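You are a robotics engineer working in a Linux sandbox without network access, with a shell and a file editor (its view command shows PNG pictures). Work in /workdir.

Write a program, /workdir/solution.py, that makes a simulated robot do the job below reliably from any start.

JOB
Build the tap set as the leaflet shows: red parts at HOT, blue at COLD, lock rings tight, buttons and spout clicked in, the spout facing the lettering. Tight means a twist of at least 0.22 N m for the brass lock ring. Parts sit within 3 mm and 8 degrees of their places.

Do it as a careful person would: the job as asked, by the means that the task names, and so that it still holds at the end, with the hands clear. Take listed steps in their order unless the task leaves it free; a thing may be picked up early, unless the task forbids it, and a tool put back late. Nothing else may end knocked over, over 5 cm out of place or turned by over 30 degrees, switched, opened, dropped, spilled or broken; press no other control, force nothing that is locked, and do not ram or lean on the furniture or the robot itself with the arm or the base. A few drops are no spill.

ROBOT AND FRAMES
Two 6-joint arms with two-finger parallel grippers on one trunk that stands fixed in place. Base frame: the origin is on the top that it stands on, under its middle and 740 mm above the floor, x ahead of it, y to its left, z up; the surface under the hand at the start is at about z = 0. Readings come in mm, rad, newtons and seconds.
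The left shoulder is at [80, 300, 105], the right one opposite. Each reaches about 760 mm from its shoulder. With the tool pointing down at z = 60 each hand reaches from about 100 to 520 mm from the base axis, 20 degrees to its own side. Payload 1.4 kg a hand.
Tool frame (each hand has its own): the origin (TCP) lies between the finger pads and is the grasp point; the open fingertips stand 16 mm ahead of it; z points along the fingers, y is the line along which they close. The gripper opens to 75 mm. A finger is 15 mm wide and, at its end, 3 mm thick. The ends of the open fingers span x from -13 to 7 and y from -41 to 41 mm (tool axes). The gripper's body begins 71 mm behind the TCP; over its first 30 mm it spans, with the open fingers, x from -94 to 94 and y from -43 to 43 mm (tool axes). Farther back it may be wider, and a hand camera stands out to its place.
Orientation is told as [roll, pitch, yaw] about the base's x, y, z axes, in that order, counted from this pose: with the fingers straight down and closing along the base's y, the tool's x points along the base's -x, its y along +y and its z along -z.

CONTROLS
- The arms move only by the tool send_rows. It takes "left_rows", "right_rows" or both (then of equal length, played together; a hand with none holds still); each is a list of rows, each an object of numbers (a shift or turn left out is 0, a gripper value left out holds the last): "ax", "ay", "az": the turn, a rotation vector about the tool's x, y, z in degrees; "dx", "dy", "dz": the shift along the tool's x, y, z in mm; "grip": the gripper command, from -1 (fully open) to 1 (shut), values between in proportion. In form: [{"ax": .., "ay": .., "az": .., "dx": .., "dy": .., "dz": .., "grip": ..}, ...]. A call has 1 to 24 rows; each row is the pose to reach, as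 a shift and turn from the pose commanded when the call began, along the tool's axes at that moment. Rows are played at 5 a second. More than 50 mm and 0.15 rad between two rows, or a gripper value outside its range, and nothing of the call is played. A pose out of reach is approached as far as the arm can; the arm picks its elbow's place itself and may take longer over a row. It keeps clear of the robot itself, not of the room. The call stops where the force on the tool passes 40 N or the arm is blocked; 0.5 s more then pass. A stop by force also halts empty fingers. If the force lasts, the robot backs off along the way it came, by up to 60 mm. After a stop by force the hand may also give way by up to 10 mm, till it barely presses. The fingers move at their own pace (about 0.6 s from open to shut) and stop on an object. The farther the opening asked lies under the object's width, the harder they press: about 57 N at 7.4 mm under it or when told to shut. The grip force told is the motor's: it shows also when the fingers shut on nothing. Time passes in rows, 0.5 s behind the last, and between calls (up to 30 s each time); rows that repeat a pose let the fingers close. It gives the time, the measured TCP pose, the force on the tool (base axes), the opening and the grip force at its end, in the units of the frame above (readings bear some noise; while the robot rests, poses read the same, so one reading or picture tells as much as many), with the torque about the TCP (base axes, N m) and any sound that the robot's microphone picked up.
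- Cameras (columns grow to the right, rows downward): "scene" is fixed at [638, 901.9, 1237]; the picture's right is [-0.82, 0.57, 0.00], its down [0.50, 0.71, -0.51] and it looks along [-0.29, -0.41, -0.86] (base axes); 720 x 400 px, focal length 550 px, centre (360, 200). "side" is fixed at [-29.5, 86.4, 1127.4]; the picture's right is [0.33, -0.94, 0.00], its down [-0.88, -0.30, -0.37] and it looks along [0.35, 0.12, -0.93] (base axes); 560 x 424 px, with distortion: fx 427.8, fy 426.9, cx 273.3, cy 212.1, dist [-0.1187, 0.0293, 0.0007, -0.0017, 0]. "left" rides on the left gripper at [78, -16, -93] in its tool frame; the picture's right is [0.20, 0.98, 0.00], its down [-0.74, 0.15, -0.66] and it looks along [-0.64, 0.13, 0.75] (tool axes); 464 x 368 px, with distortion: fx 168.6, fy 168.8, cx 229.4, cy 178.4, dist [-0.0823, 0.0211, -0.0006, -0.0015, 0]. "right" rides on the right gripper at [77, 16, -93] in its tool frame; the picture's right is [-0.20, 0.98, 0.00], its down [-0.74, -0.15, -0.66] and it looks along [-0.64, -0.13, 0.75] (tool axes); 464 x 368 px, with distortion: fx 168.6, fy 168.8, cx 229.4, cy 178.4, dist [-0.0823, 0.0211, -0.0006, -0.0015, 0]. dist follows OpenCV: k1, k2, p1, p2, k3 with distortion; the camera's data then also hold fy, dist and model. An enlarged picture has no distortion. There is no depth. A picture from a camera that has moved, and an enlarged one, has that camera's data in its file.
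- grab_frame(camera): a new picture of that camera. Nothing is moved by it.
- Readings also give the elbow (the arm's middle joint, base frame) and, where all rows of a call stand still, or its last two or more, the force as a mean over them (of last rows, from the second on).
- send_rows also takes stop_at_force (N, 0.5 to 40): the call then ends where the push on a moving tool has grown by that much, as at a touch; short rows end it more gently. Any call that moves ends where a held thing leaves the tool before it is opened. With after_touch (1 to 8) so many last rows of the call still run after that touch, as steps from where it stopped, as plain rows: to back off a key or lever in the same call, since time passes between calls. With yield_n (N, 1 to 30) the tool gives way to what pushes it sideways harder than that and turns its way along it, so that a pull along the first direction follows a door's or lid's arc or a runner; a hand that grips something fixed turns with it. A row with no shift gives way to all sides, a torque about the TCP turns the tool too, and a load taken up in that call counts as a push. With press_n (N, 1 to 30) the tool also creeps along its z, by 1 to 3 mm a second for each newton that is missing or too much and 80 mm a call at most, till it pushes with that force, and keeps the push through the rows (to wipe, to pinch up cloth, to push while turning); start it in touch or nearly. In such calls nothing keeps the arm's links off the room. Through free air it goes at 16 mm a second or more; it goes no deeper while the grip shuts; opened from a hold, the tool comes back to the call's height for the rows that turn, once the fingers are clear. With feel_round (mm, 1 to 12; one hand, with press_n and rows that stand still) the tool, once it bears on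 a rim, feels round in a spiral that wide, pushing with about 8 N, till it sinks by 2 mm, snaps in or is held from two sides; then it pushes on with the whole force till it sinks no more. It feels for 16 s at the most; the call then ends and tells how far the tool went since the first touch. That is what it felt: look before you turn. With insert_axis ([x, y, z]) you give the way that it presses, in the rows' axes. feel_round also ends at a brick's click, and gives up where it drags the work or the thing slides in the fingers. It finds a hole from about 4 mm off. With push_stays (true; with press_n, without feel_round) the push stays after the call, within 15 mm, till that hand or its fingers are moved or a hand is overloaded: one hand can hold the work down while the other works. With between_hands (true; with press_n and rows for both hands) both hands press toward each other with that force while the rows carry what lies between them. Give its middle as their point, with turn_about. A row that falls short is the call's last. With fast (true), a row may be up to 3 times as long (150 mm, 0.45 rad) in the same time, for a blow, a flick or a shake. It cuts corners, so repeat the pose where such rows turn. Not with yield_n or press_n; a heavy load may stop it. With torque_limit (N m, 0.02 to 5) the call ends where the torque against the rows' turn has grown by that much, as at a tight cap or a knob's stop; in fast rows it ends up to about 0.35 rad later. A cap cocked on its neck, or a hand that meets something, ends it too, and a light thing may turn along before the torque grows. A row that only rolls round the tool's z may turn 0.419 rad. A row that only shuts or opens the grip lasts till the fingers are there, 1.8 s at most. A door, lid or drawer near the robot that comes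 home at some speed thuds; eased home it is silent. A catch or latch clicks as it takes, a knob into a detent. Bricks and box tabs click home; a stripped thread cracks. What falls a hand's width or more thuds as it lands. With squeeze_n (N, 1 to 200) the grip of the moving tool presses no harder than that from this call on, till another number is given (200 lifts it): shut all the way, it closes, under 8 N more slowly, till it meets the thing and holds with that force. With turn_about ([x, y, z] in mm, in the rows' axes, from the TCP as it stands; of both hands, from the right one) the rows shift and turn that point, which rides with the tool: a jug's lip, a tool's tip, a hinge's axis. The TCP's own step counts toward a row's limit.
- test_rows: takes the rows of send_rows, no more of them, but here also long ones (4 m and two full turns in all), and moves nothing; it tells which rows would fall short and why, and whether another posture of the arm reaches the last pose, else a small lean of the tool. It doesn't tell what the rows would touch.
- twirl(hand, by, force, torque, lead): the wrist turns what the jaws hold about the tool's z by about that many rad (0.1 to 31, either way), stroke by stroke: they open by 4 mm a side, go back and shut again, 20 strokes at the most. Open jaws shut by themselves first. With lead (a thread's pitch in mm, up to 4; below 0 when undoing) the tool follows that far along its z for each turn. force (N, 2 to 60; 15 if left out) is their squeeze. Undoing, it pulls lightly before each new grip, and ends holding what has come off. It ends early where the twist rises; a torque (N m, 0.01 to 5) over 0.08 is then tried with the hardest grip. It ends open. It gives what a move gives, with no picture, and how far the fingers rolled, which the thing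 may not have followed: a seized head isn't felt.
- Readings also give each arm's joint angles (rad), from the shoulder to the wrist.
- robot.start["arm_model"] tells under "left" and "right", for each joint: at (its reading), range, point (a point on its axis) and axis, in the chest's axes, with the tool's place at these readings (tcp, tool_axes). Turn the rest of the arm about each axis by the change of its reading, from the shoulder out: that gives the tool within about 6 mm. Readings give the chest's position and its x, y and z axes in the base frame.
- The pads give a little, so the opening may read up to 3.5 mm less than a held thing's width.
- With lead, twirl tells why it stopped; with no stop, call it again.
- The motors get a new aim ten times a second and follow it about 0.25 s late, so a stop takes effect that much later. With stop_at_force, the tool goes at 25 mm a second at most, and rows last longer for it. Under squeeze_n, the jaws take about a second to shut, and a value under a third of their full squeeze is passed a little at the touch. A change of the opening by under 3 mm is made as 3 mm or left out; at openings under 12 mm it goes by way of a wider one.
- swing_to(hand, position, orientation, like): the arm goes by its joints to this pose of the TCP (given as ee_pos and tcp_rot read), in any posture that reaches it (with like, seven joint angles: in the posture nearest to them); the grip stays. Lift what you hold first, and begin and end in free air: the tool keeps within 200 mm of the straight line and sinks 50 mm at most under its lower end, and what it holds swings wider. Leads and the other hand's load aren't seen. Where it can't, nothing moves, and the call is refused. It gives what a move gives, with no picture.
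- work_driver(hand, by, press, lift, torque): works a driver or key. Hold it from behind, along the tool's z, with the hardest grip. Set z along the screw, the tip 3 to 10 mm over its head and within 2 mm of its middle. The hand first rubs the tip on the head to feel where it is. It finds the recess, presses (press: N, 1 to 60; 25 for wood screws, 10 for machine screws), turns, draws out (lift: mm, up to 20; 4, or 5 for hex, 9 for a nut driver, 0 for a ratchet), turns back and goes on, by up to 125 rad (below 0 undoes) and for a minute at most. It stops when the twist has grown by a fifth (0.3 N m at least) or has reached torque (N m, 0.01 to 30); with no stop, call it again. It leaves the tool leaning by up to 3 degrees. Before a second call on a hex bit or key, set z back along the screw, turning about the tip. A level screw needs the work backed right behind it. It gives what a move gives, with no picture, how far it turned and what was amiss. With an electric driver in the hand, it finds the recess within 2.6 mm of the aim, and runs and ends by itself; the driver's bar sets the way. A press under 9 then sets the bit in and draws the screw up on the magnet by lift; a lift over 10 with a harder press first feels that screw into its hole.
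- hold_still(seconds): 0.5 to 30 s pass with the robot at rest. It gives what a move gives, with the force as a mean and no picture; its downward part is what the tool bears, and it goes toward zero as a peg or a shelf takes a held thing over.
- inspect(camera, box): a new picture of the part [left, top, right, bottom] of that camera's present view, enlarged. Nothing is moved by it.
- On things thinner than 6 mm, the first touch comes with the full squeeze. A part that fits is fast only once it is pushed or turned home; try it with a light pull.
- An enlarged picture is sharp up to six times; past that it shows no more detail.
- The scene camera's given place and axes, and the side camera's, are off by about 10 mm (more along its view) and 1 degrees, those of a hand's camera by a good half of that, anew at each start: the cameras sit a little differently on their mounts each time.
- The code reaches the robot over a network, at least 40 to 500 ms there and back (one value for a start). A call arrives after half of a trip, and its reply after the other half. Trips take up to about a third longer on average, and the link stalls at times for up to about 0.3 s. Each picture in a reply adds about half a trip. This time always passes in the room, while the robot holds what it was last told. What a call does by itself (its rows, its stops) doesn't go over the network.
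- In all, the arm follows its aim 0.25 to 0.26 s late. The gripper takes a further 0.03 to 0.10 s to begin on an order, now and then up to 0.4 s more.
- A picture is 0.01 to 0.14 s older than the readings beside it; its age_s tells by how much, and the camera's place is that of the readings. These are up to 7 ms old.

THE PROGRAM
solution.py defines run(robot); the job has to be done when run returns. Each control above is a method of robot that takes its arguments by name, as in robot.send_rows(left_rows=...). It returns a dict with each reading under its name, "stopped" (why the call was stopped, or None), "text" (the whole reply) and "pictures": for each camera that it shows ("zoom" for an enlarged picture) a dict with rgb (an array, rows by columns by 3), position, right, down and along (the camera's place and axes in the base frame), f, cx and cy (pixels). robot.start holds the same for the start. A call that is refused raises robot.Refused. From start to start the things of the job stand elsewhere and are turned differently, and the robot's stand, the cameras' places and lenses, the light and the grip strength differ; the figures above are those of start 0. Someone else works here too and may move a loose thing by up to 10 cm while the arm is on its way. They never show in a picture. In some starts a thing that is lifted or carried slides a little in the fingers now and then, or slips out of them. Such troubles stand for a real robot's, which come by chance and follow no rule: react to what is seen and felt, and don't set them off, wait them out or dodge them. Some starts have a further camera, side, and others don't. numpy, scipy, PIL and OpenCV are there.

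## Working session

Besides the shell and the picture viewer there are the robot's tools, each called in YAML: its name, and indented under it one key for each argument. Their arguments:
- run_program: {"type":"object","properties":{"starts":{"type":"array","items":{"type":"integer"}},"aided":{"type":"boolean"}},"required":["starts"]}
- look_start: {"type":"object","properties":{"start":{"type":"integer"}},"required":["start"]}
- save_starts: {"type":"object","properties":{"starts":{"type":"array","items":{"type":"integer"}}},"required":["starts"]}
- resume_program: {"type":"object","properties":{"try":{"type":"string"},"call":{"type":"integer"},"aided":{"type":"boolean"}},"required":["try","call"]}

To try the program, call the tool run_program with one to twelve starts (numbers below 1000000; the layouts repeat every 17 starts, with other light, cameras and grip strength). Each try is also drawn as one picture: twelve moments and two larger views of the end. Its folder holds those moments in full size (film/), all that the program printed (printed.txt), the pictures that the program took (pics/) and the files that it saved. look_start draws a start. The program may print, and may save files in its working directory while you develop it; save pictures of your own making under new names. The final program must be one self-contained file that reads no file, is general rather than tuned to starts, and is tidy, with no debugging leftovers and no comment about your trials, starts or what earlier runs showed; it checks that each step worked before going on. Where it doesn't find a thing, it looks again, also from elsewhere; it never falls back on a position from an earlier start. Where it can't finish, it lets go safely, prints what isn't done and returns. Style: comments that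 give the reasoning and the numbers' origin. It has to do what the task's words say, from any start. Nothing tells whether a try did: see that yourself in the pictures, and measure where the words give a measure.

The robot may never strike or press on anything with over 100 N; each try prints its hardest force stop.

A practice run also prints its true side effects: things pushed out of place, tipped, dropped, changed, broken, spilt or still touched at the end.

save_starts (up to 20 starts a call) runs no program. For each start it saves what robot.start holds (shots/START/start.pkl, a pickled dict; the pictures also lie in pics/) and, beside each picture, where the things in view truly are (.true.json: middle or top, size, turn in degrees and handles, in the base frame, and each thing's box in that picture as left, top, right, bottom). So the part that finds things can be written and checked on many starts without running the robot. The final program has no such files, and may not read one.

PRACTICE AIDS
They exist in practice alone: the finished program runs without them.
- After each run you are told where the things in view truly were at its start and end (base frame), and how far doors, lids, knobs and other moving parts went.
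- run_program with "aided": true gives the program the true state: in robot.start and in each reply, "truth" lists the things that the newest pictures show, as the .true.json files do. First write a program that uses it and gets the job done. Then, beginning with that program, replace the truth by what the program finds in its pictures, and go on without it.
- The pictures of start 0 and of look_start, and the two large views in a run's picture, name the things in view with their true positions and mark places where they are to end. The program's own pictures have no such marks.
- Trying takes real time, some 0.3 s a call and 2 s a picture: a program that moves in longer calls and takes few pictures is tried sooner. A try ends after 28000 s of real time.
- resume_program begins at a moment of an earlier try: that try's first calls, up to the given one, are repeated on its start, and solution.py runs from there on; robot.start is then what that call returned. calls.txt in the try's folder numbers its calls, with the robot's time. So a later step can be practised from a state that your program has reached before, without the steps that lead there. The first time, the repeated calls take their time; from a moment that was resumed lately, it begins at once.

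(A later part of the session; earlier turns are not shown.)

```bash
cd /workdir && awk '$1>=1020 && $1<=1340' runs/045_start17/log.txt | grep -v -E "try|seed|scan" | cut -c1-190; awk '$1>=1090 && $1<=1240' runs/045_start17/moves.txt | cut -c1-170 | grep -v "play aim"
```

```text
1031 low [-0.75  0.17 36.95  0.05  0.06 -0.27]
1035 #152 seat seat 0.68 [-0.84 -0.21 -0.26  0.04  0.12 -0.06]
1035 #153 on cross handle 0.64 [-0.04  0.43 -0.25  0.05  0.65  0.58]
1035 confirm [-0.04  0.43 -0.25  0.05  0.65  0.52]
1035 STEP red button 100.00
1035 costs 143.85 154.77
1035 grip left red button [114.88 375.2    6.33] lean 8.01 opening 75.00
1102 #154 seen red button 0.74 [-0.23 -1.08  2.23  0.07  0.11  4.15]
1106 >> send_rows {'left hand out of reach, approached as far as the arm can': "row 3 (row 3: the arm would meet the robot's body; short by 8.0 mm and 0.0 rad)"}
1106 TROUBLE the left arm cannot get there
1116 FOUND red button [115.61 374.98   6.27]
1116 STEP red button 100.00
1116 costs 185.29 201.76
1116 grip left red button [115.61 374.98   6.27] lean 15.08 opening 75.00
1182 #158 seen red button 0.63 [-2.69  0.05 12.1  -3.24 -6.07  1.02]
1188 TROUBLE the fingers shut to 0 mm on the red button
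1202 FOUND red button [115.07 374.9    6.34]
1202 STEP red button 100.00
1202 costs 107.41 120.60
1202 grip left red button [115.07 374.9    6.34] lean 0.59 opening 75.00
1230 #162 seen red button 0.79 [0.5  0.15 2.09 0.48 0.07 1.67]
1232 >> send_rows {'left hand out of reach, approached as far as the arm can': "row 1 (row 1: the arm would meet the robot's body; short by 11.0 mm and 0.035 rad)"}
1233 >> send_rows {'left hand out of reach, approached as far as the arm can': "row 1 (row 1: the arm would meet the robot's body; short by 13.0 mm and 0.035 rad)"}
1235 >> send_rows {'left hand out of reach, approached as far as the arm can': "row 1 (row 1: the arm would meet the robot's body; short by 13.0 mm and 0.035 rad)"}
1236 TROUBLE the left arm cannot get there
1246 FOUND red button [114.53 374.53   6.87]
1246 STEP red button 100.00
1246 costs inf inf
1246 TROUBLE neither hand can take the red button where it lies
1334 FOUND red button [115.04 375.57   6.34]
1334 STEP red button 100.00
1334 costs inf inf
1334 TROUBLE neither hand can take the red button where it lies
1102 l follow route 14 at [118.1 400.3  63.8] q [ 43. -20. 123.  83.  -3.  32.] cmd-read [-0.    0.79  0.1  -0.33  0.33 -0.36] F [ 0.7 -0.5  0.8]
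1104 l settle close_on 8 at [115.8 398.3  55.3] q [ 45. -19. 124.  81.  -3.  30.] cmd-read [-0.15  0.2   0.23 -0.29 -0.13 -0.11] F [ 0.4 -0.6  1.1]
1106 l glide reach 6 at [114.2 397.5  42.1] q [ 46. -18. 127.  78.  -3.  30.] cmd-read [ 0.65  2.11  4.93 -6.65 -0.42  0.81] F [0.2 0.2 0.1]
1109 l glide let_go 2 at [114.2 397.5  42.1] q [ 46. -18. 127.  78.  -3.  30.] cmd-read [-0.08  0.09  0.14 -0.2  -0.09 -0.06] F [0.4 0.2 0.1]
1112 l glide let_go 6 at [119.5 398.7  86.1] q [ 44. -19. 117.  89.  -3.  29.] cmd-read [-0.19 -0.25 -0.24  0.04  0.13 -0.31] F [-1.2  0.8 -2.2]
1116 l follow route 9 at [120.1 484.2 214.4] q [ 54. -30.  95.  95.  -5.  81.] cmd-read [ 1.29 -0.17 -0.42  0.21  0.48  1.31] F [ 1.  -0.7 -1.5]
1182 l follow route 8 at [134.1 396.1  61.8] q [ 30. -14. 121.  84.  -7.  35.] cmd-read [-0.31  0.1  -0.15  0.38 -0.31 -0.38] F [-0.3  0.9  1.1]
1185 l settle close_on 8 at [121.9 398.6  64.8] q [ 39. -20. 123.  85.  -3.  43.] cmd-read [ 0.   -0.09 -0.12  0.05 -0.06  0.26] F [0.4 0.  0.5]
1187 l glide reach 6 at [116.9 398.4  30.8] q [ 40. -19. 130.  76.  -3.  45.] cmd-read [ 0.08  0.22  0.2  -0.25 -0.23  0.25] F [ 0.8 -0.6  0.5]
1191 l glide let_go 2 at [115.3 397.9  29.9] q [ 40. -19. 130.  76.  -3.  45.] cmd-read [-0.   -0.04 -0.06  0.01 -0.04  0.15] F [ 1.4 -0.2 -0.4]
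1195 l glide let_go 6 at [121.6 399.   74.1] q [ 39. -20. 121.  87.  -3.  44.] cmd-read [-0.11 -0.16 -0.47  0.31  0.09 -0.11] F [-1.   1.5 -2.4]
1202 l follow route 25 at [113.8 492.6 178. ] q [ 87. -18.  93.  94.   3. -60.] cmd-read [-0.1   0.3  -0.76  0.42  0.07 -0.47] F [ 1.  -1.1 -2.3]
1230 l follow route 8 at [138.3 382.8  64.1] q [ 65. -28. 125.  83.   1. -48.] cmd-read [ 0.05  0.01 -0.24  0.21 -0.35  0.49] F [0.7 2.  1.4]
1232 l settle close_on 8 at [138.3 382.7  64.1] q [ 65. -28. 125.  83.   1. -48.] cmd-read [ 0.05 -0.25  1.62 -1.77 -0.63 -1.05] F [-0.6 -0.8  1. ]
1234 l settle close_on 8 at [138.2 382.8  63.3] q [ 65. -28. 125.  82.   1. -48.] cmd-read [ 0.02 -0.46  2.44 -2.63 -1.01 -1.78] F [ 0.  -0.1  0.7]
1236 l glide reach 7 at [138.6 383.8  62.2] q [ 65. -28. 126.  82.   1. -48.] cmd-read [  0.32   2.03  10.02 -12.2   -1.47  -2.24] F [ 0.4 -0.5  0.1]
1239 l glide let_go 2 at [138.4 384.5  59.6] q [ 65. -28. 126.  81.   1. -49.] cmd-read [-0.02 -0.33  0.95 -0.8  -0.5  -0.85] F [0.7 1.3 1.3]
```

```bash
cd /workdir && awk '($1>=640 && $1<=800) || ($1>1270 && $1<1350)' runs/045_start15/log.txt | grep -v -E "try|seed|scan|stroke" | cut -c1-190; cat dev/selfc.py | head -60
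```

```text
 690 >> send_rows {'stopped': 'stopped in row 5 (right hand): the torque grew by the amount asked; the commanded pose is now the measured one'}
 695 tight 2 0.20
 696 tight 4 0.32
 697 tight 6 0.35
 698 tight 8 0.42
 699 tight 10 0.47
 703 #129 seat seat 0.71 [-0.26 -0.17  0.01  0.04  0.1  -0.09]
 703 #130 on lock ring 0.75 [ 0.46 -0.   -0.78 -0.51 -0.2   0.9 ]
 703 confirm [ 0.46 -0.   -0.78 -0.51 -0.2   0.77]
 703 STEP lock ring -100.00
 703 costs inf 97.61
 703 move to [ 370.53 -104.8     0.  ] 0.00
 703 grip left lock ring [-19.13 210.47   8.31] lean 21.52 opening 52.00
 744 #131 seen lock ring 0.71 [-1.18 -3.25  2.36 -0.71 -0.23  0.11]
 752 TROUBLE the fingers met something on their way to the lock ring
 776 FOUND lock ring [-18.46 207.43   8.28]
 776 STEP lock ring -100.00
 776 costs inf inf
 776 TROUBLE neither hand can take the lock ring where it lies
1271 low [-0.61 -0.01 38.92 -0.03  0.06 -0.04]
1275 #170 seat seat 0.66 [-1.   -0.27  0.27 -0.14  0.25 -0.09]
1275 #171 on cross handle 0.67 [ 0.49  0.11  1.3  -1.27 -0.13  0.52]
1275 confirm [ 0.49  0.12  1.3  -1.27 -0.13  0.79]
1275 STEP red button 100.00
1275 costs 24.58 inf
1275 grip right red button [ 122.07 -126.08    6.37] lean 0.79 opening 33.00
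1283 #172 seen red button 0.74 [ 0.49 -0.77  2.07  0.58  0.02  0.07]
1294 #173 held red button 0.76 [-0.17  0.08 -0.5  -0.26  0.19  0.52] [-0.66  0.19 17.76]
1300 #174 held red button 0.76 [-0.05 -0.11  0.17 -0.14  0.08  0.71] [-0.54  0.2  17.59]
1300 #175 seat seat 0.63 [-0.76 -0.46 -0.66  0.18  0.12  0.04]
1309 >> send_rows {'heard': 'snap'}
1310 low [-0.36 -0.03 60.05  0.14  0.02 -0.09]
1314 #176 seat seat 0.64 [-0.96 -0.45 -0.88  0.23  0.11  0.1 ]
1314 #177 on red button 0.77 [-0.19 -0.02  0.74 -0.72  0.38 -0.43]
1314 confirm [-0.19 -0.02  0.74 -0.72  0.38 -0.59]
1314 STEP blue button -100.00
1314 costs inf inf
1314 TROUBLE neither hand can take the blue button where it lies
1347 FOUND blue button [ 161.02 -237.77    6.26]
1347 STEP blue button -100.00
1347 costs inf inf
1347 TROUBLE neither hand can take the blue button where it lies
import sys,pickle,collections,re; sys.path.insert(0,'dev')
from tap import *
from scipy.optimize import minimize, differential_evolution
np.set_printoptions(suppress=True,linewidth=200,precision=1)
D=pickle.load(open('runs/027_start0/probe.pkl','rb'))
D=[d for d in D if ("robot's body" in d[2] and 'row 1' not in d[2] and abs(d[1][0])<85) or 'fall short' not in d[2]]
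bad=np.array(["robot's body" in t for _,_,t in D])
T=np.array([d[0] for d in D]); q=np.array([d[1] for d in D])
L=turn('z',-q[:,0])@shift(-60,-300,0)@T
print(len(D),bad.sum())
def score(d):
    o=np.argsort(d); b=bad[o]; err=np.cumsum(~b)+(b.sum()-np.cumsum(b)); k=err.argmin(); return err[k],d[o][k],d[bad].max(),(d[~bad]<d[bad].max()).sum()
def cap(P,x,z0,z1): return np.hypot(np.hypot(P[...,0]-x,P[...,1]),P[...,2]-np.clip(P[...,2],z0,z1)).min(-1)
for op in (75,):
    H=hand_cloud(op)
    for name,pts in (('all',H),('bulk',H[H[:,2]<-60]),('axis',np.linspace([-44,0,-166],[0,0,0],12)),('axis2',np.linspace([-44,0,-166],[-44,0,-70],12))):
        P=carry(L,pts)
        best=min(((score(cap(P,x,0,z1)),x,z1) for x in (0,10,20,30) for z1 in (60,80,105,130,160)),key=lambda r:r[0][0])
        print(name,best)
def f(v):
    P=carry(L,np.linspace([v[0],0,v[1]],[v[2],0,v[3]],8)); d=cap(P,v[4],0,v[5])-v[6]
    return np.mean(np.logaddexp(0,np.where(bad,d,-d)/3)),d
r=differential_evolution(lambda v:f(v)[0],[(-80,20),(-260,-100),(-80,40),(-120,20),(-10,40),(40,200),(50,140)],seed=0,maxiter=60,tol=1e-3)
d=f(r.x)[1]; print(r.x,r.fun,score(d)); 
for k in np.argsort(-d*bad)[:8]: print(d[k].round(),L[k,:3,3],q[k],re.findall(r'short by [^;]*',D[k][2]))
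print('---')
short=np.array([float((re.findall(r'short by ([\d.]+)',d[2]) or [0])[0]) for d in D])
W=shift(-60,-300,0)@T
H=hand_cloud(75); fing=H[H[:,2]>-66]
def box(P,lo,hi): return norm(np.maximum(np.maximum(lo-P,P-hi),0),axis=-1).min(-1)
F={}
for n,pts in (('fing',fing),('body',cloud(BODY,12)),('cam',cloud(CAMERA,12)),('wrist',cloud(WRIST,12))):
    F[n+' plate']=box(carry(W,pts),np.array([-45,-102,0]),np.array([45,102,20]))
    F[n+' col']=cap(carry(W,pts),0,0,70)
    F[n+' sh']=cap(carry(L,pts),20,105,105)
    a=np.radians(q[:,1]); u=np.stack([np.sin(a),0*a,np.cos(a)],-1)[:,None]; P=carry(L,pts)-[20,0,105]
    F[n+' up']=norm(P-np.clip((P*u).sum(-1),0,200)[...,None]*u,axis=-1).min(-1)
hit=np.zeros(len(D),bool)
for k,v in F.items():
    s=np.sort(v[~bad]); print(k,s[:6],'catches',(v[bad]<s[1]).sum()); hit|=v<s[1]
print('unexplained',(bad&~hit).sum())
for k in np.flatnonzero(bad&~hit): print(short[k],L[k,:3,3],q[k],{n:int(v[k]-np.sort(v[~bad])[1]) for n,v in F.items() if v[k]-np.sort(v[~bad])[1]<12})
print('===')
rest=(F['fing plate']>24)&(F['fing col']>76)&(F['body col']>80)&(F['fing sh']>53)&(F['body sh']>50)
print(rest.sum(),(bad&rest).sum())
def f(v):
    P=carry(L,np.array([[v[0],0,v[1]]]))[:,0]; 
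    a=np.radians(q[:,1]); u=np.stack([np.sin(a),0*a,np.cos(a)],-1); Q=P-[20,0,105]
    d=np.minimum(np.hypot(np.hypot(P[:,0]-v[2],P[:,1]),P[:,2]-np.clip(P[:,2],0,v[3]))-v[4], norm(Q-np.clip((Q*u).sum(-1),0,200)[:,None]*u,axis=-1)-v[5])
    return np.mean(np.logaddexp(0,np.where(bad,d,-d)/2)[rest]),d
r=differential_evolution(lambda v:f(v)[0],[(0,140),(-200,-20),(-10,40),(40,200),(30,140),(0,120)],seed=0,maxiter=150,tol=1e-4)
d=f(r.x)[1]; print(r.x,r.fun,np.sort(d[bad&rest])[-8:],np.sort(d[~bad&rest])[:12])
for k in np.argsort(-d*bad*rest)[:6]: print(d[k].round(),short[k],L[k,:3,3],q[k])
```

```bash
cd /workdir; ls; wc -l src/*.py; cat dev/build.py; cat dev/full.py; cat dev/ed.py
```

```text
__pycache__
dev
pics
runs
shots
solution.py
src
start0
tru.py
view
   482 src/a_core.py
    99 src/b_shapes.py
   167 src/b_things.py
   184 src/c_fit.py
    51 src/d_colour.py
   118 src/e_room.py
    75 src/f_calib.py
   120 src/f_search.py
   240 src/g_bench.py
   276 src/h_find.py
   206 src/i_work.py
   330 src/j_fit.py
  2348 total
import glob
open('/workdir/dev/tap.py','w').write('\n\n'.join(open(f).read() for f in sorted(glob.glob('/workdir/src/*.py'))))
import sys; sys.path.insert(0,'/workdir/dev')
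from devlog import *
import tap
class J(Dev,Fitter): pass
tap.Fitter=J
@guarded
def run(robot):
    tap.run(robot); print('END',time.process_time(),file=LOG)
def sub(f,a,b,n=1):
    f='/workdir/src/'+f; s=open(f).read(); assert s.count(a)>=1,(f,a); open(f,'w').write(s.replace(a,b) if n==0 else s.replace(a,b,n))
def between(f,a,b,new):
    f='/workdir/src/'+f; s=open(f).read(); i=s.index(a); j=s.index(b,i) if b else len(s); open(f,'w').write(s[:i]+new+s[j:])
```

```bash
cd /workdir; cat src/a_core.py
```

```text
import collections
import contextlib
import functools
import itertools

import cv2
import numpy as np
from scipy.optimize import least_squares
from scipy.spatial.transform import Rotation

# ----------------------------------------------------------------------------------------------
# Poses: 4 x 4 matrices, in mm. Most helpers also take stacks of them.
# ----------------------------------------------------------------------------------------------

DOWN = np.diag([-1.0, 1.0, -1.0, 1.0])      # the tool at roll = pitch = yaw = 0


def shift(x=0.0, y=0.0, z=0.0):
    x, y, z = np.broadcast_arrays(x, y, z)
    T = np.tile(np.eye(4), x.shape + (1, 1))
    T[..., 0, 3], T[..., 1, 3], T[..., 2, 3] = x, y, z
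    return T


def turn(axis, degrees):
    a = np.radians(degrees)
    i, j = {'x': (1, 2), 'y': (2, 0), 'z': (0, 1)}[axis]
    T = np.tile(np.eye(4), np.shape(a) + (1, 1))
    T[..., i, i] = T[..., j, j] = np.cos(a)
    T[..., j, i], T[..., i, j] = np.sin(a), -np.sin(a)
    return T


def step(v):
    """The pose for a shift v[:3] in mm and a rotation vector v[3:] in degrees."""
    v = np.asarray(v, float)
    T = shift(v[..., 0], v[..., 1], v[..., 2])
    T[..., :3, :3] = Rotation.from_rotvec(v[..., 3:].reshape(-1, 3), degrees=True).as_matrix().reshape(v.shape[:-1] + (3, 3))
    return T


def gap(A, B):
    """The step that leads from A to B, along A's axes."""
    D = inv(A) @ B
    return np.concatenate([D[..., :3, 3], Rotation.from_matrix(D[..., :3, :3]).as_rotvec(degrees=True)], axis=-1)


def lever(B):
    """The matrix that turns a small step of a pose A into the step of the pose A @ B."""
    return np.array([gap(B, step(v) @ B) for v in 0.01 * np.eye(6)]).T / 0.01


def carry(T, points):
    return np.asarray(points, float) @ np.swapaxes(T[..., :3, :3], -1, -2) + (
        T[..., None, :3, 3] if T.ndim > 2 else T[:3, 3])


def lowest(T, points):
    """The height of the lowest of these points in each pose."""
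    return np.min(T[..., 2, :3] @ points.T, axis=-1) + T[..., 2, 3]


def unit(v):
    return v / (norm(v, axis=-1, keepdims=True) + 1e-12)


def heading(v):
    return np.degrees(np.arctan2(v[..., 1], v[..., 0]))


def wrap(degrees, period=360.0):
    return (degrees + period / 2) % period - period / 2


def angle(a, b):
    return np.degrees(np.arccos(np.clip(np.sum(unit(a) * unit(b), axis=-1), -1, 1)))


def off_line(points, a, b):
    """How far points are from the line between a and b."""
    shares = np.sum((points - a) * (b - a), axis=-1, keepdims=True) / np.sum((b - a) ** 2, axis=-1, keepdims=True)
    return norm(points - a - np.clip(shares, 0, 1) * (b - a), axis=-1)


def line(A, B, stride=25.0, twist=6.0):
    """Poses on the straight way from A (left out) to B, at most stride mm or twist degrees apart."""
    d = gap(A, B)
    n = int(max(1, np.ceil(norm(d[:3]) / stride), np.ceil(norm(d[3:]) / twist)))
    return np.array([A @ step(d * k / n) for k in range(1, n + 1)])


def tool_at(point, facing, lean=0.0):
    """The tool with its fingers leaning from straight down toward the heading 'facing'."""
    point = np.asarray(point, float)
    return shift(*np.moveaxis(point, -1, 0)) @ turn('z', facing) @ turn('y', -np.asarray(lean)) @ DOWN


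inv = np.linalg.inv
norm = np.linalg.norm
UP = np.array([0.0, 0.0, 1.0])


class Trouble(Exception):
    """A step did not work; the text says what was seen or felt."""


class Stopped(Trouble):
    """The robot ended a move early."""


MISHAPS = Trouble, ValueError, IndexError      # the latter come up where a picture or a plan offers nothing to choose from


# ----------------------------------------------------------------------------------------------
# Pictures
# ----------------------------------------------------------------------------------------------

def camera_pose(picture):
    T = shift(*picture['position'])
    T[:3, :3] = Rotation.from_matrix(np.c_[picture['right'], picture['down'], picture['along']]).as_matrix()
    return T


class View:
    """A picture. That of a hand's camera keeps the arm's reading, so its place follows the calibration."""

    def __init__(self, picture, arm=None):
        self.rgb = picture['rgb']
        self.size = np.array(self.rgb.shape[1::-1])
        self.focal = np.array([picture['f'], picture.get('fy', picture['f'])])
        self.centre = np.array([picture['cx'], picture['cy']])
        self.dist = np.array(picture.get('dist', np.zeros(5)), float)
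        self.arm, self.pose = arm, camera_pose(picture)
        if arm:
            self.read = self.pose @ inv(arm.told_mount)
            self.opening = arm.opening
            self.update()

    def update(self):
        self.hand = self.arm.true_pose(self.read)
        self.pose = self.hand @ self.arm.mount

    @property
    def eye(self):
        return self.pose[:3, 3]

    def project(self, points):
        """Pixels of points in the base frame; far outside the picture for those out of view."""
        X = (points - self.eye) @ self.pose[:3, :3]
        xy = X[..., :2] / np.maximum(X[..., 2:], 1e-3)
        r2 = np.sum(xy * xy, axis=-1, keepdims=True)
        xy = np.where(r2 < 6.0, xy, 50.0)       # the lens formula folds back beyond the field of view
        if self.dist.any():
            k1, k2, p1, p2, k3 = self.dist
            r2, x, y = np.minimum(r2, 6.0), xy[..., :1], xy[..., 1:]
            xy = xy * (1 + r2 * (k1 + r2 * (k2 + r2 * k3))) + np.concatenate(
                [2 * p1 * x * y + p2 * (r2 + 2 * x * x), p1 * (r2 + 2 * y * y) + 2 * p2 * x * y], axis=-1)
        return xy * self.focal + self.centre

    def inside(self, pixels, border=3):
        return np.all((pixels >= border) & (pixels <= self.size - 1 - border), axis=-1)

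    def rays(self, pixels):
        pixels = np.asarray(pixels, float)
        xy = ((pixels - self.centre) / self.focal).reshape(-1, 1, 2)
        if self.dist.any():
            xy = cv2.undistortPointsIter(xy, np.eye(3), self.dist, None, None, (cv2.TERM_CRITERIA_COUNT, 20, 0))
        d = np.c_[xy.reshape(-1, 2), np.ones(len(xy))] @ self.pose[:3, :3].T
        return unit(d).reshape(pixels.shape[:-1] + (3,))

    def on_ray(self, rays, z):
        return self.eye + rays * ((z - self.eye[2]) / np.minimum(rays[..., 2], -1e-3))[..., None]

    def at_height(self, pixels, z):
        return self.on_ray(self.rays(pixels), z)

    def own(self):
        """The hand's own parts in this view, as (shape, pose)."""
        return hand_parts(self.hand, self.opening)

    def scale(self, point):
        """Pixels a millimetre at this point."""
        return self.focal[0] / max((point - self.eye) @ self.pose[:3, 2], 10.0)


# ----------------------------------------------------------------------------------------------
# The arms
# ----------------------------------------------------------------------------------------------

# Measured on the arms: how far each joint trails its aim (degrees, at a reach of 200 mm), and its stiffness (N m a degree).
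FRICTION = np.array([0.2, 0.33, 0.25, 0.28, 0.25, 0.25])
STIFFNESS = np.radians([80, 80, 80, 10, 10, 10])


def as_row(values):
    return dict(zip(('dx', 'dy', 'dz', 'ax', 'ay', 'az'), map(float, values)))


class Link:
    """The robot, with the newest of all its readings and all sounds that it has heard."""

    def __init__(self, robot):
        self.robot, self.readings, self.sounds = robot, dict(robot.start), ''

    def call(self, control, **arguments):
        try:
            reply = getattr(self.robot, control)(**arguments)
        except self.robot.Refused as refusal:
            raise Trouble('%s is refused: %s' % (control, refusal))
        self.readings.update(reply)
        self.sounds += ' %s' % reply['heard'] if reply.get('heard') else ''
        return reply

    @property
    def clicked(self):
        """Whether a catch has snapped in and has not popped out since."""
        return self.sounds.rfind('snap') > self.sounds.rfind('pop')


class Arm:
    """Kinematics, calibration and moves of one arm. Poses are true ones unless they are called 'read'.

    Joint angles, in degrees, are: heading, shoulder, elbow, wrist pitch, wrist swing, wrist roll.
    """

    def __init__(self, link, name):
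        self.link, self.name = link, name
        start = link.robot.start
        model = start['arm_model'][name]
        used = [i for i, (low, high) in enumerate(model['range']) if high > low]
        points = np.array(model['point'])[used] + start['chest position']
        axes = unit(np.array(model['axis'])[used])
        tool = shift(*(np.array(model['tcp']) + start['chest position']))
        tool[:3, :3] = Rotation.from_matrix(np.array(model['tool_axes']).T).as_matrix()
        # The last two axes meet in the wrist's centre, so the joints can be solved in closed form.
        wrist = points[4] + axes[4] * ((points[5] - points[4]) @ axes[4])
        self.base = np.r_[points[0][:2], points[1][2]]
        self.shoulder = norm(points[1] - self.base)
        self.links = [norm(points[2] - points[1]), norm(points[3] - points[2]), norm(wrist - points[3])]
        self.wrist = carry(inv(tool), wrist)
        at = self.joints(tool)
        sense = np.sign(np.sum(self.chain(at)[2] * axes, axis=1))
        room = np.degrees(np.array(model['range'])[used] - np.array(model['at'])[used, None])
        self.limits = np.sort(at[:, None] + sense[:, None] * room, axis=1)
        self.side = np.sign(self.base[1])
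        self.first, self.command, self.sag = self.read, self.read, np.zeros(6)
        self.load = self.held = None      # the thing in the fingers, and its pose in the tool's frame
        self.neighbour = self.skeleton(self.read) * [1, -1, 1]      # the other arm's, as it waits
        self.told_mount = inv(self.read) @ camera_pose(start['pictures'][name])
        self.set_errors(np.zeros(21))

    # -- kinematics

    def chain(self, q):
        """The tool's pose, and a point on each joint's axis and that axis."""
        q = np.moveaxis(np.asarray(q, float), -1, 0)
        frames = [shift(*self.base) @ turn('z', q[0])]
        frames.append(frames[-1] @ shift(x=self.shoulder) @ turn('y', q[1]))
        frames.append(frames[-1] @ shift(z=self.links[0]) @ turn('y', q[2]))
        frames.append(frames[-1] @ shift(z=self.links[1]) @ turn('y', q[3]))
        frames.append(frames[-1] @ shift(z=self.links[2]) @ turn('x', q[4]))
        frames.append(frames[-1] @ turn('z', q[5]))
        points = np.stack([f[..., :3, 3] for f in frames], axis=-2)
        axes = np.stack([f[..., :3, k] for f, k in zip(frames, (2, 1, 1, 1, 0, 2))], axis=-2)
        return frames[-1] @ shift(*-self.wrist), points, axes

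    def joints(self, T):
        """The joint angles for a pose, elbow up; beyond the arm's length, those of the arm stretched toward it."""
        centre = T[..., :3, :3] @ self.wrist + T[..., :3, 3] - self.base
        first = heading(centre)
        R = turn('z', -first) @ T
        pitch = np.arctan2(R[..., 0, 2], R[..., 2, 2]) % (2 * np.pi)
        swing = -np.arcsin(np.clip(R[..., 1, 2], -1, 1))
        roll = np.arctan2(R[..., 1, 0], R[..., 1, 1])
        upper, fore, hand = self.links
        out = norm(centre[..., :2], axis=-1) - self.shoulder - hand * np.sin(pitch)
        high = centre[..., 2] - hand * np.cos(pitch)
        elbow = np.arccos(np.clip((out ** 2 + high ** 2 - upper ** 2 - fore ** 2) / (2 * upper * fore), -1, 1))
        shoulder = np.arctan2(out, high) - np.arctan2(fore * np.sin(elbow), upper + fore * np.cos(elbow))
        rest = np.degrees([shoulder, elbow, pitch - shoulder - elbow, swing, roll])
        return np.stack([first, *rest], axis=-1)

    def skeleton(self, T):
        """The foot's lower end, the shoulder, the elbow, the wrist's two joints and the TCP."""
        points = self.chain(self.joints(T))[1]
        points[..., 0, 2], points[..., 5, :] = 0, T[..., :3, 3]
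        return points

    def room(self, T):
        """Degrees that the motor nearest to its end has left in this true pose. An elbow bent by under 24
        degrees counts as at its end, since the arm then swings instead of coming to rest. Also counted, in
        like measure, is the room before the robot refuses: it keeps a point behind the camera some 85 mm from
        the upper arm's axis and from the foot's, and keeps its arms apart."""
        q = self.motors(T)
        foot, shoulder, elbow = np.moveaxis(self.skeleton(T)[..., :3, :], -2, 0)
        folded = np.minimum(*(off_line((T @ shift(41, 0, -117))[..., :3, 3], shoulder, end) for end in (foot, elbow)))
        ends = np.minimum(q - self.limits[:, 0], self.limits[:, 1] - q).min(axis=-1)
        return np.min([ends, 0.7 * (q[..., 2] - 24), 0.6 * (folded - 80), 0.25 * (self.apart(T) - 85)], axis=0)

    def apart(self, T):
        """How far the hand stays from the other arm's axes. As test_rows tells, the robot wants 90 to 130 mm."""
        points = carry(T, [(-60, 0, -90), (78, 0, -93), (0, 0, -40), self.wrist])
        return np.min([off_line(points, a, b) + [0, 0, 20, -25] for a, b in zip(self.neighbour[:-1], self.neighbour[1:])], axis=(0, -1))

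    def friction(self, q):
        """The shoulder's friction grows with the weight's lever; that of the other joints hardly changes."""
        reach = norm(self.chain(q)[0][:2, 3] - self.base[:2])
        return FRICTION * [1, max(reach / 200, 1), 1, 1, 1, 1]

    # -- calibration

    def set_errors(self, errors):
        """Six of the camera's mount, the six motors' zeros, the give of four joints, five of the arm's foot."""
        self.errors = errors
        self.mount = self.told_mount @ step(errors[:6])
        self.foot = shift(*self.base[:2]) @ step(np.r_[errors[16:], 0]) @ shift(*-self.base[:2])

    def joint_errors(self, q):
        # A joint gives in proportion to the weight's lever about it. The masses (kg) of upper arm,
        # forearm, wrist and gripper are rough: their scale goes into the fitted give (degrees a N m).
        tool, points, axes = self.chain(q)
        masses = ((1.2, (points[..., 1, :] + points[..., 2, :]) / 2, 2), (1.0, (points[..., 2, :] + points[..., 3, :]) / 2, 3),
                  (0.4, points[..., 4, :], 4), (0.9, points[..., 5, :] + 70 * tool[..., :3, 2], 6))
        torque = np.zeros(np.shape(q))
        for kg, centre, carried_by in masses:
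            lever = np.cross(centre[..., None, :] - points, -UP)
            torque += kg * 9.81e-3 * np.sum(lever * axes, axis=-1) * (np.arange(6) < carried_by)
        return self.errors[6:12] + np.r_[0, self.errors[12:16], 0] * torque

    def true_pose(self, read):
        q = self.joints(read)
        return self.foot @ self.chain(q + self.joint_errors(q))[0]

    def motors(self, true):
        """The angles that the motors read in this true pose."""
        q = self.joints(inv(self.foot) @ true)
        return q - self.joint_errors(q - self.joint_errors(q))

    # -- readings

    @property
    def read(self):
        readings = self.link.readings
        T = shift(*readings[self.name + '_ee_pos'])
        T[:3, :3] = Rotation.from_euler('xyz', readings[self.name + '_tcp_rot']).as_matrix()
        return T @ DOWN

    @property
    def pose(self):
        return self.true_pose(self.read)

    @property
    def opening(self):
        return self.link.readings[self.name + '_opening']

    def lens(self, pose=None):
        """A view for working out pixels only: that of the camera with the hand in this pose."""
        view = View(self.link.robot.start['pictures'][self.name])
        view.pose = (self.pose if pose is None else pose) @ self.mount
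        return view

    def look(self):
        return View(self.link.call('grab_frame', camera=self.name)['pictures'][self.name], self)

    def zoom(self, box):
        reply = self.link.call('inspect', camera=self.name, box=[int(round(v)) for v in np.clip(box, 0, np.tile(self.lens().size, 2))])
        return View(reply['pictures']['zoom'], self)

    # -- moves

    def play(self, goals, rest=0, **options):
        """Command these read poses, in as many rows as they need, and rest some rows at the last."""
        reads = [self.command]
        for T in goals:
            reads.extend(line(reads[-1], T, 45.0, 8.2))      # a row may be 50 mm and 8.6 degrees long
        reads += reads[-1:] * rest
        part, later = reads[1:25], reads[25:]
        reply = self.link.call('send_rows', **{self.name + '_rows': [as_row(gap(self.command, T)) for T in part]}, **options)
        self.command = part[-1]
        if reply['stopped']:
            self.anchor()
            raise Stopped('the %s arm stopped: %s' % (self.name, reply['stopped']))
        if any('out of reach' in key for key in reply):      # by a little, or only on the way, this does no harm
            self.anchor()
            if norm(gap(self.read, part[-1])[:3]) > (60 if later else 12):
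                raise Stopped('the %s arm cannot get there' % self.name)
        if later:
            self.play(later, **options)

    def allows(self, poses):
        """Whether the robot would let the hand go through these true poses: it knows its own body best."""
        reads = self.chain(self.motors(np.asarray(poses)))[0][::-((len(poses) - 1) // 24 + 1)][::-1]
        with contextlib.suppress(Trouble):
            return 'fall short' not in self.link.call('test_rows', **{self.name + '_rows': [as_row(gap(self.command, T)) for T in reads]})['text']
        return False

    def may_work_at(self, poses):
        """Whether the hand may come from above and go through these true poses, even a little nearer to the
        nearer foot: by 5 mm to its own, by 10 mm to the other, where the arm sways more."""
        own, other = ((foot - poses[0][:3, 3]) * [1, 1, 0] for foot in (self.base, self.neighbour[0]))
        poses = shift(*5 * unit(own) if norm(own) < norm(other) else 10 * unit(other)) @ np.asarray(poses)
        first = self.joints(poses[0])
        above = self.chain(np.r_[first[0], -10, 95, 75, first[4:]])[0]
        way = [*self.joint_way(self.pose, above, 150)[::-3][::-1], *self.joint_way(above, poses[0], 60)[::-2][::-1], *poses[1:]]
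        return self.allows(way[-24:])

    def aim(self, angles, **options):
        limited = np.clip(angles, *(self.limits + [0.5, -0.5]).T)
        self.play(self.chain(limited)[0], **options)

    def follow(self, poses, rest=2):
        """Go through true poses, then let the soft joints come to rest for some rows."""
        self.aim(self.motors(np.asarray(poses)) + self.sag, rest=rest)

    def settle(self, goal, within=0.8, tries=3):
        """Come to rest close to a true pose, in free air. A sway that dies away leaves each joint in
        the middle of its friction; what is left then is the arm's sag, which later aims allow for."""
        q = self.motors(goal)
        sways = np.multiply.outer([1, -0.85, 0.7, -0.55, 0.4, -0.25, 0, 0], 2.2 * self.friction(q))
        for _ in range(tries):
            self.aim(q + self.sag + sways)
            self.sag = np.clip(self.sag + 0.6 * (q - self.joints(self.read)), -1.5, 1.5)
            if norm(gap(self.pose, goal)[:3]) < within:
                break

    def glide(self, poses, push=0.0, point=None, **options):
        """Follow true poses closely: each joint is aimed ahead by its friction. With a push (N, straight
        down through the point) each is also aimed as far beyond as that force will bend it back."""
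        q = self.motors(np.asarray(poses))
        ahead = self.friction(q[-1]) * np.tanh(np.diff(q, axis=0, prepend=[self.joints(self.read)]) / 0.15)
        tool, points, axes = self.chain(q[-1])
        at = tool[:3, 3] if point is None else carry(inv(self.foot), point)
        bend = np.sum(np.cross(at - points, -UP) * axes, axis=-1) / 1000 / STIFFNESS
        aims = q + self.sag + ahead + np.multiply.outer(np.broadcast_to(push, len(q)), bend)
        return self.aim([*aims, aims[-1]], **options)

    def reach(self, goal, within=0.9):
        """Go straight to a true pose near things, where there is no room to sway."""
        self.glide(line(self.pose, goal, 8.0, 4.0))
        for _ in range(4):
            if not within < norm(gap(self.pose, goal)[:3]) < 10:      # farther off, something is in the way
                break
            self.sag = np.clip(self.sag + 0.3 * (self.motors(goal) - self.joints(self.read)), -1.5, 1.5)
            self.glide([goal])

    def anchor(self):
        """Make the commanded pose known again after a stop, by commanding the pose that is read."""
        readings, read = self.link.readings, self.read
        with contextlib.suppress(Trouble):
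            self.link.call('swing_to', hand=self.name, position=readings[self.name + '_ee_pos'],
                           orientation=readings[self.name + '_tcp_rot'], like=readings[self.name + '_joint angles'])
        self.command = read

    def joint_way(self, A, B, stride=35.0):
        """Poses from A to B with all joints turning evenly, which stays within their ranges."""
        a, b = self.joints(A), self.joints(B)
        coarse = self.chain(np.linspace(a, b, 6))[0]
        length = sum(max(norm(d[:3]) / stride, norm(d[3:]) / 7.0) for d in map(gap, coarse[:-1], coarse[1:]))
        return self.chain(np.linspace(a, b, int(length) + 2)[1:])[0]

    def set_grip(self, opening, **options):
        row = {'grip': float(np.clip(1 - 2 * opening / 75.0, -1, 1))}
        return self.link.call('send_rows', **{self.name + '_rows': [row, row]}, **options)

    def around(self, facing, reach, z, lean, roll=0.0):
        """A pose given from this arm's base; headings count toward the arm's own side."""
        a = np.radians(facing * self.side)
        point = np.stack([self.base[0] + reach * np.cos(a), self.base[1] + reach * np.sin(a), z + 0 * a], axis=-1)
        return tool_at(point, facing * self.side, lean) @ turn('z', roll)

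    def bones(self, poses):
        """Points on the axes of the forearm and of the upper arm's far half, with the hand in these poses."""
        shares = np.array([0.5, 0.75, 1, 1.2, 1.4, 1.6, 1.8, 2])
        return np.maximum(1 - np.abs(shares[:, None] - np.arange(3)), 0) @ self.chain(self.joints(poses))[1][..., 1:4, :]

    def limbs(self, pose):
        """The upper arm and the forearm with the hand in this pose, as (shape, pose)."""
        _, points, axes = self.chain(self.joints(pose))
        ways = unit(points[2:4] - points[1:3])
        frames = shift(*points[1:3].T)
        frames[:, :3, :3] = np.stack([np.cross(axes[1:3], ways), axes[1:3], ways], axis=-1)
        return [(LIMB, frame) for frame in frames]
```

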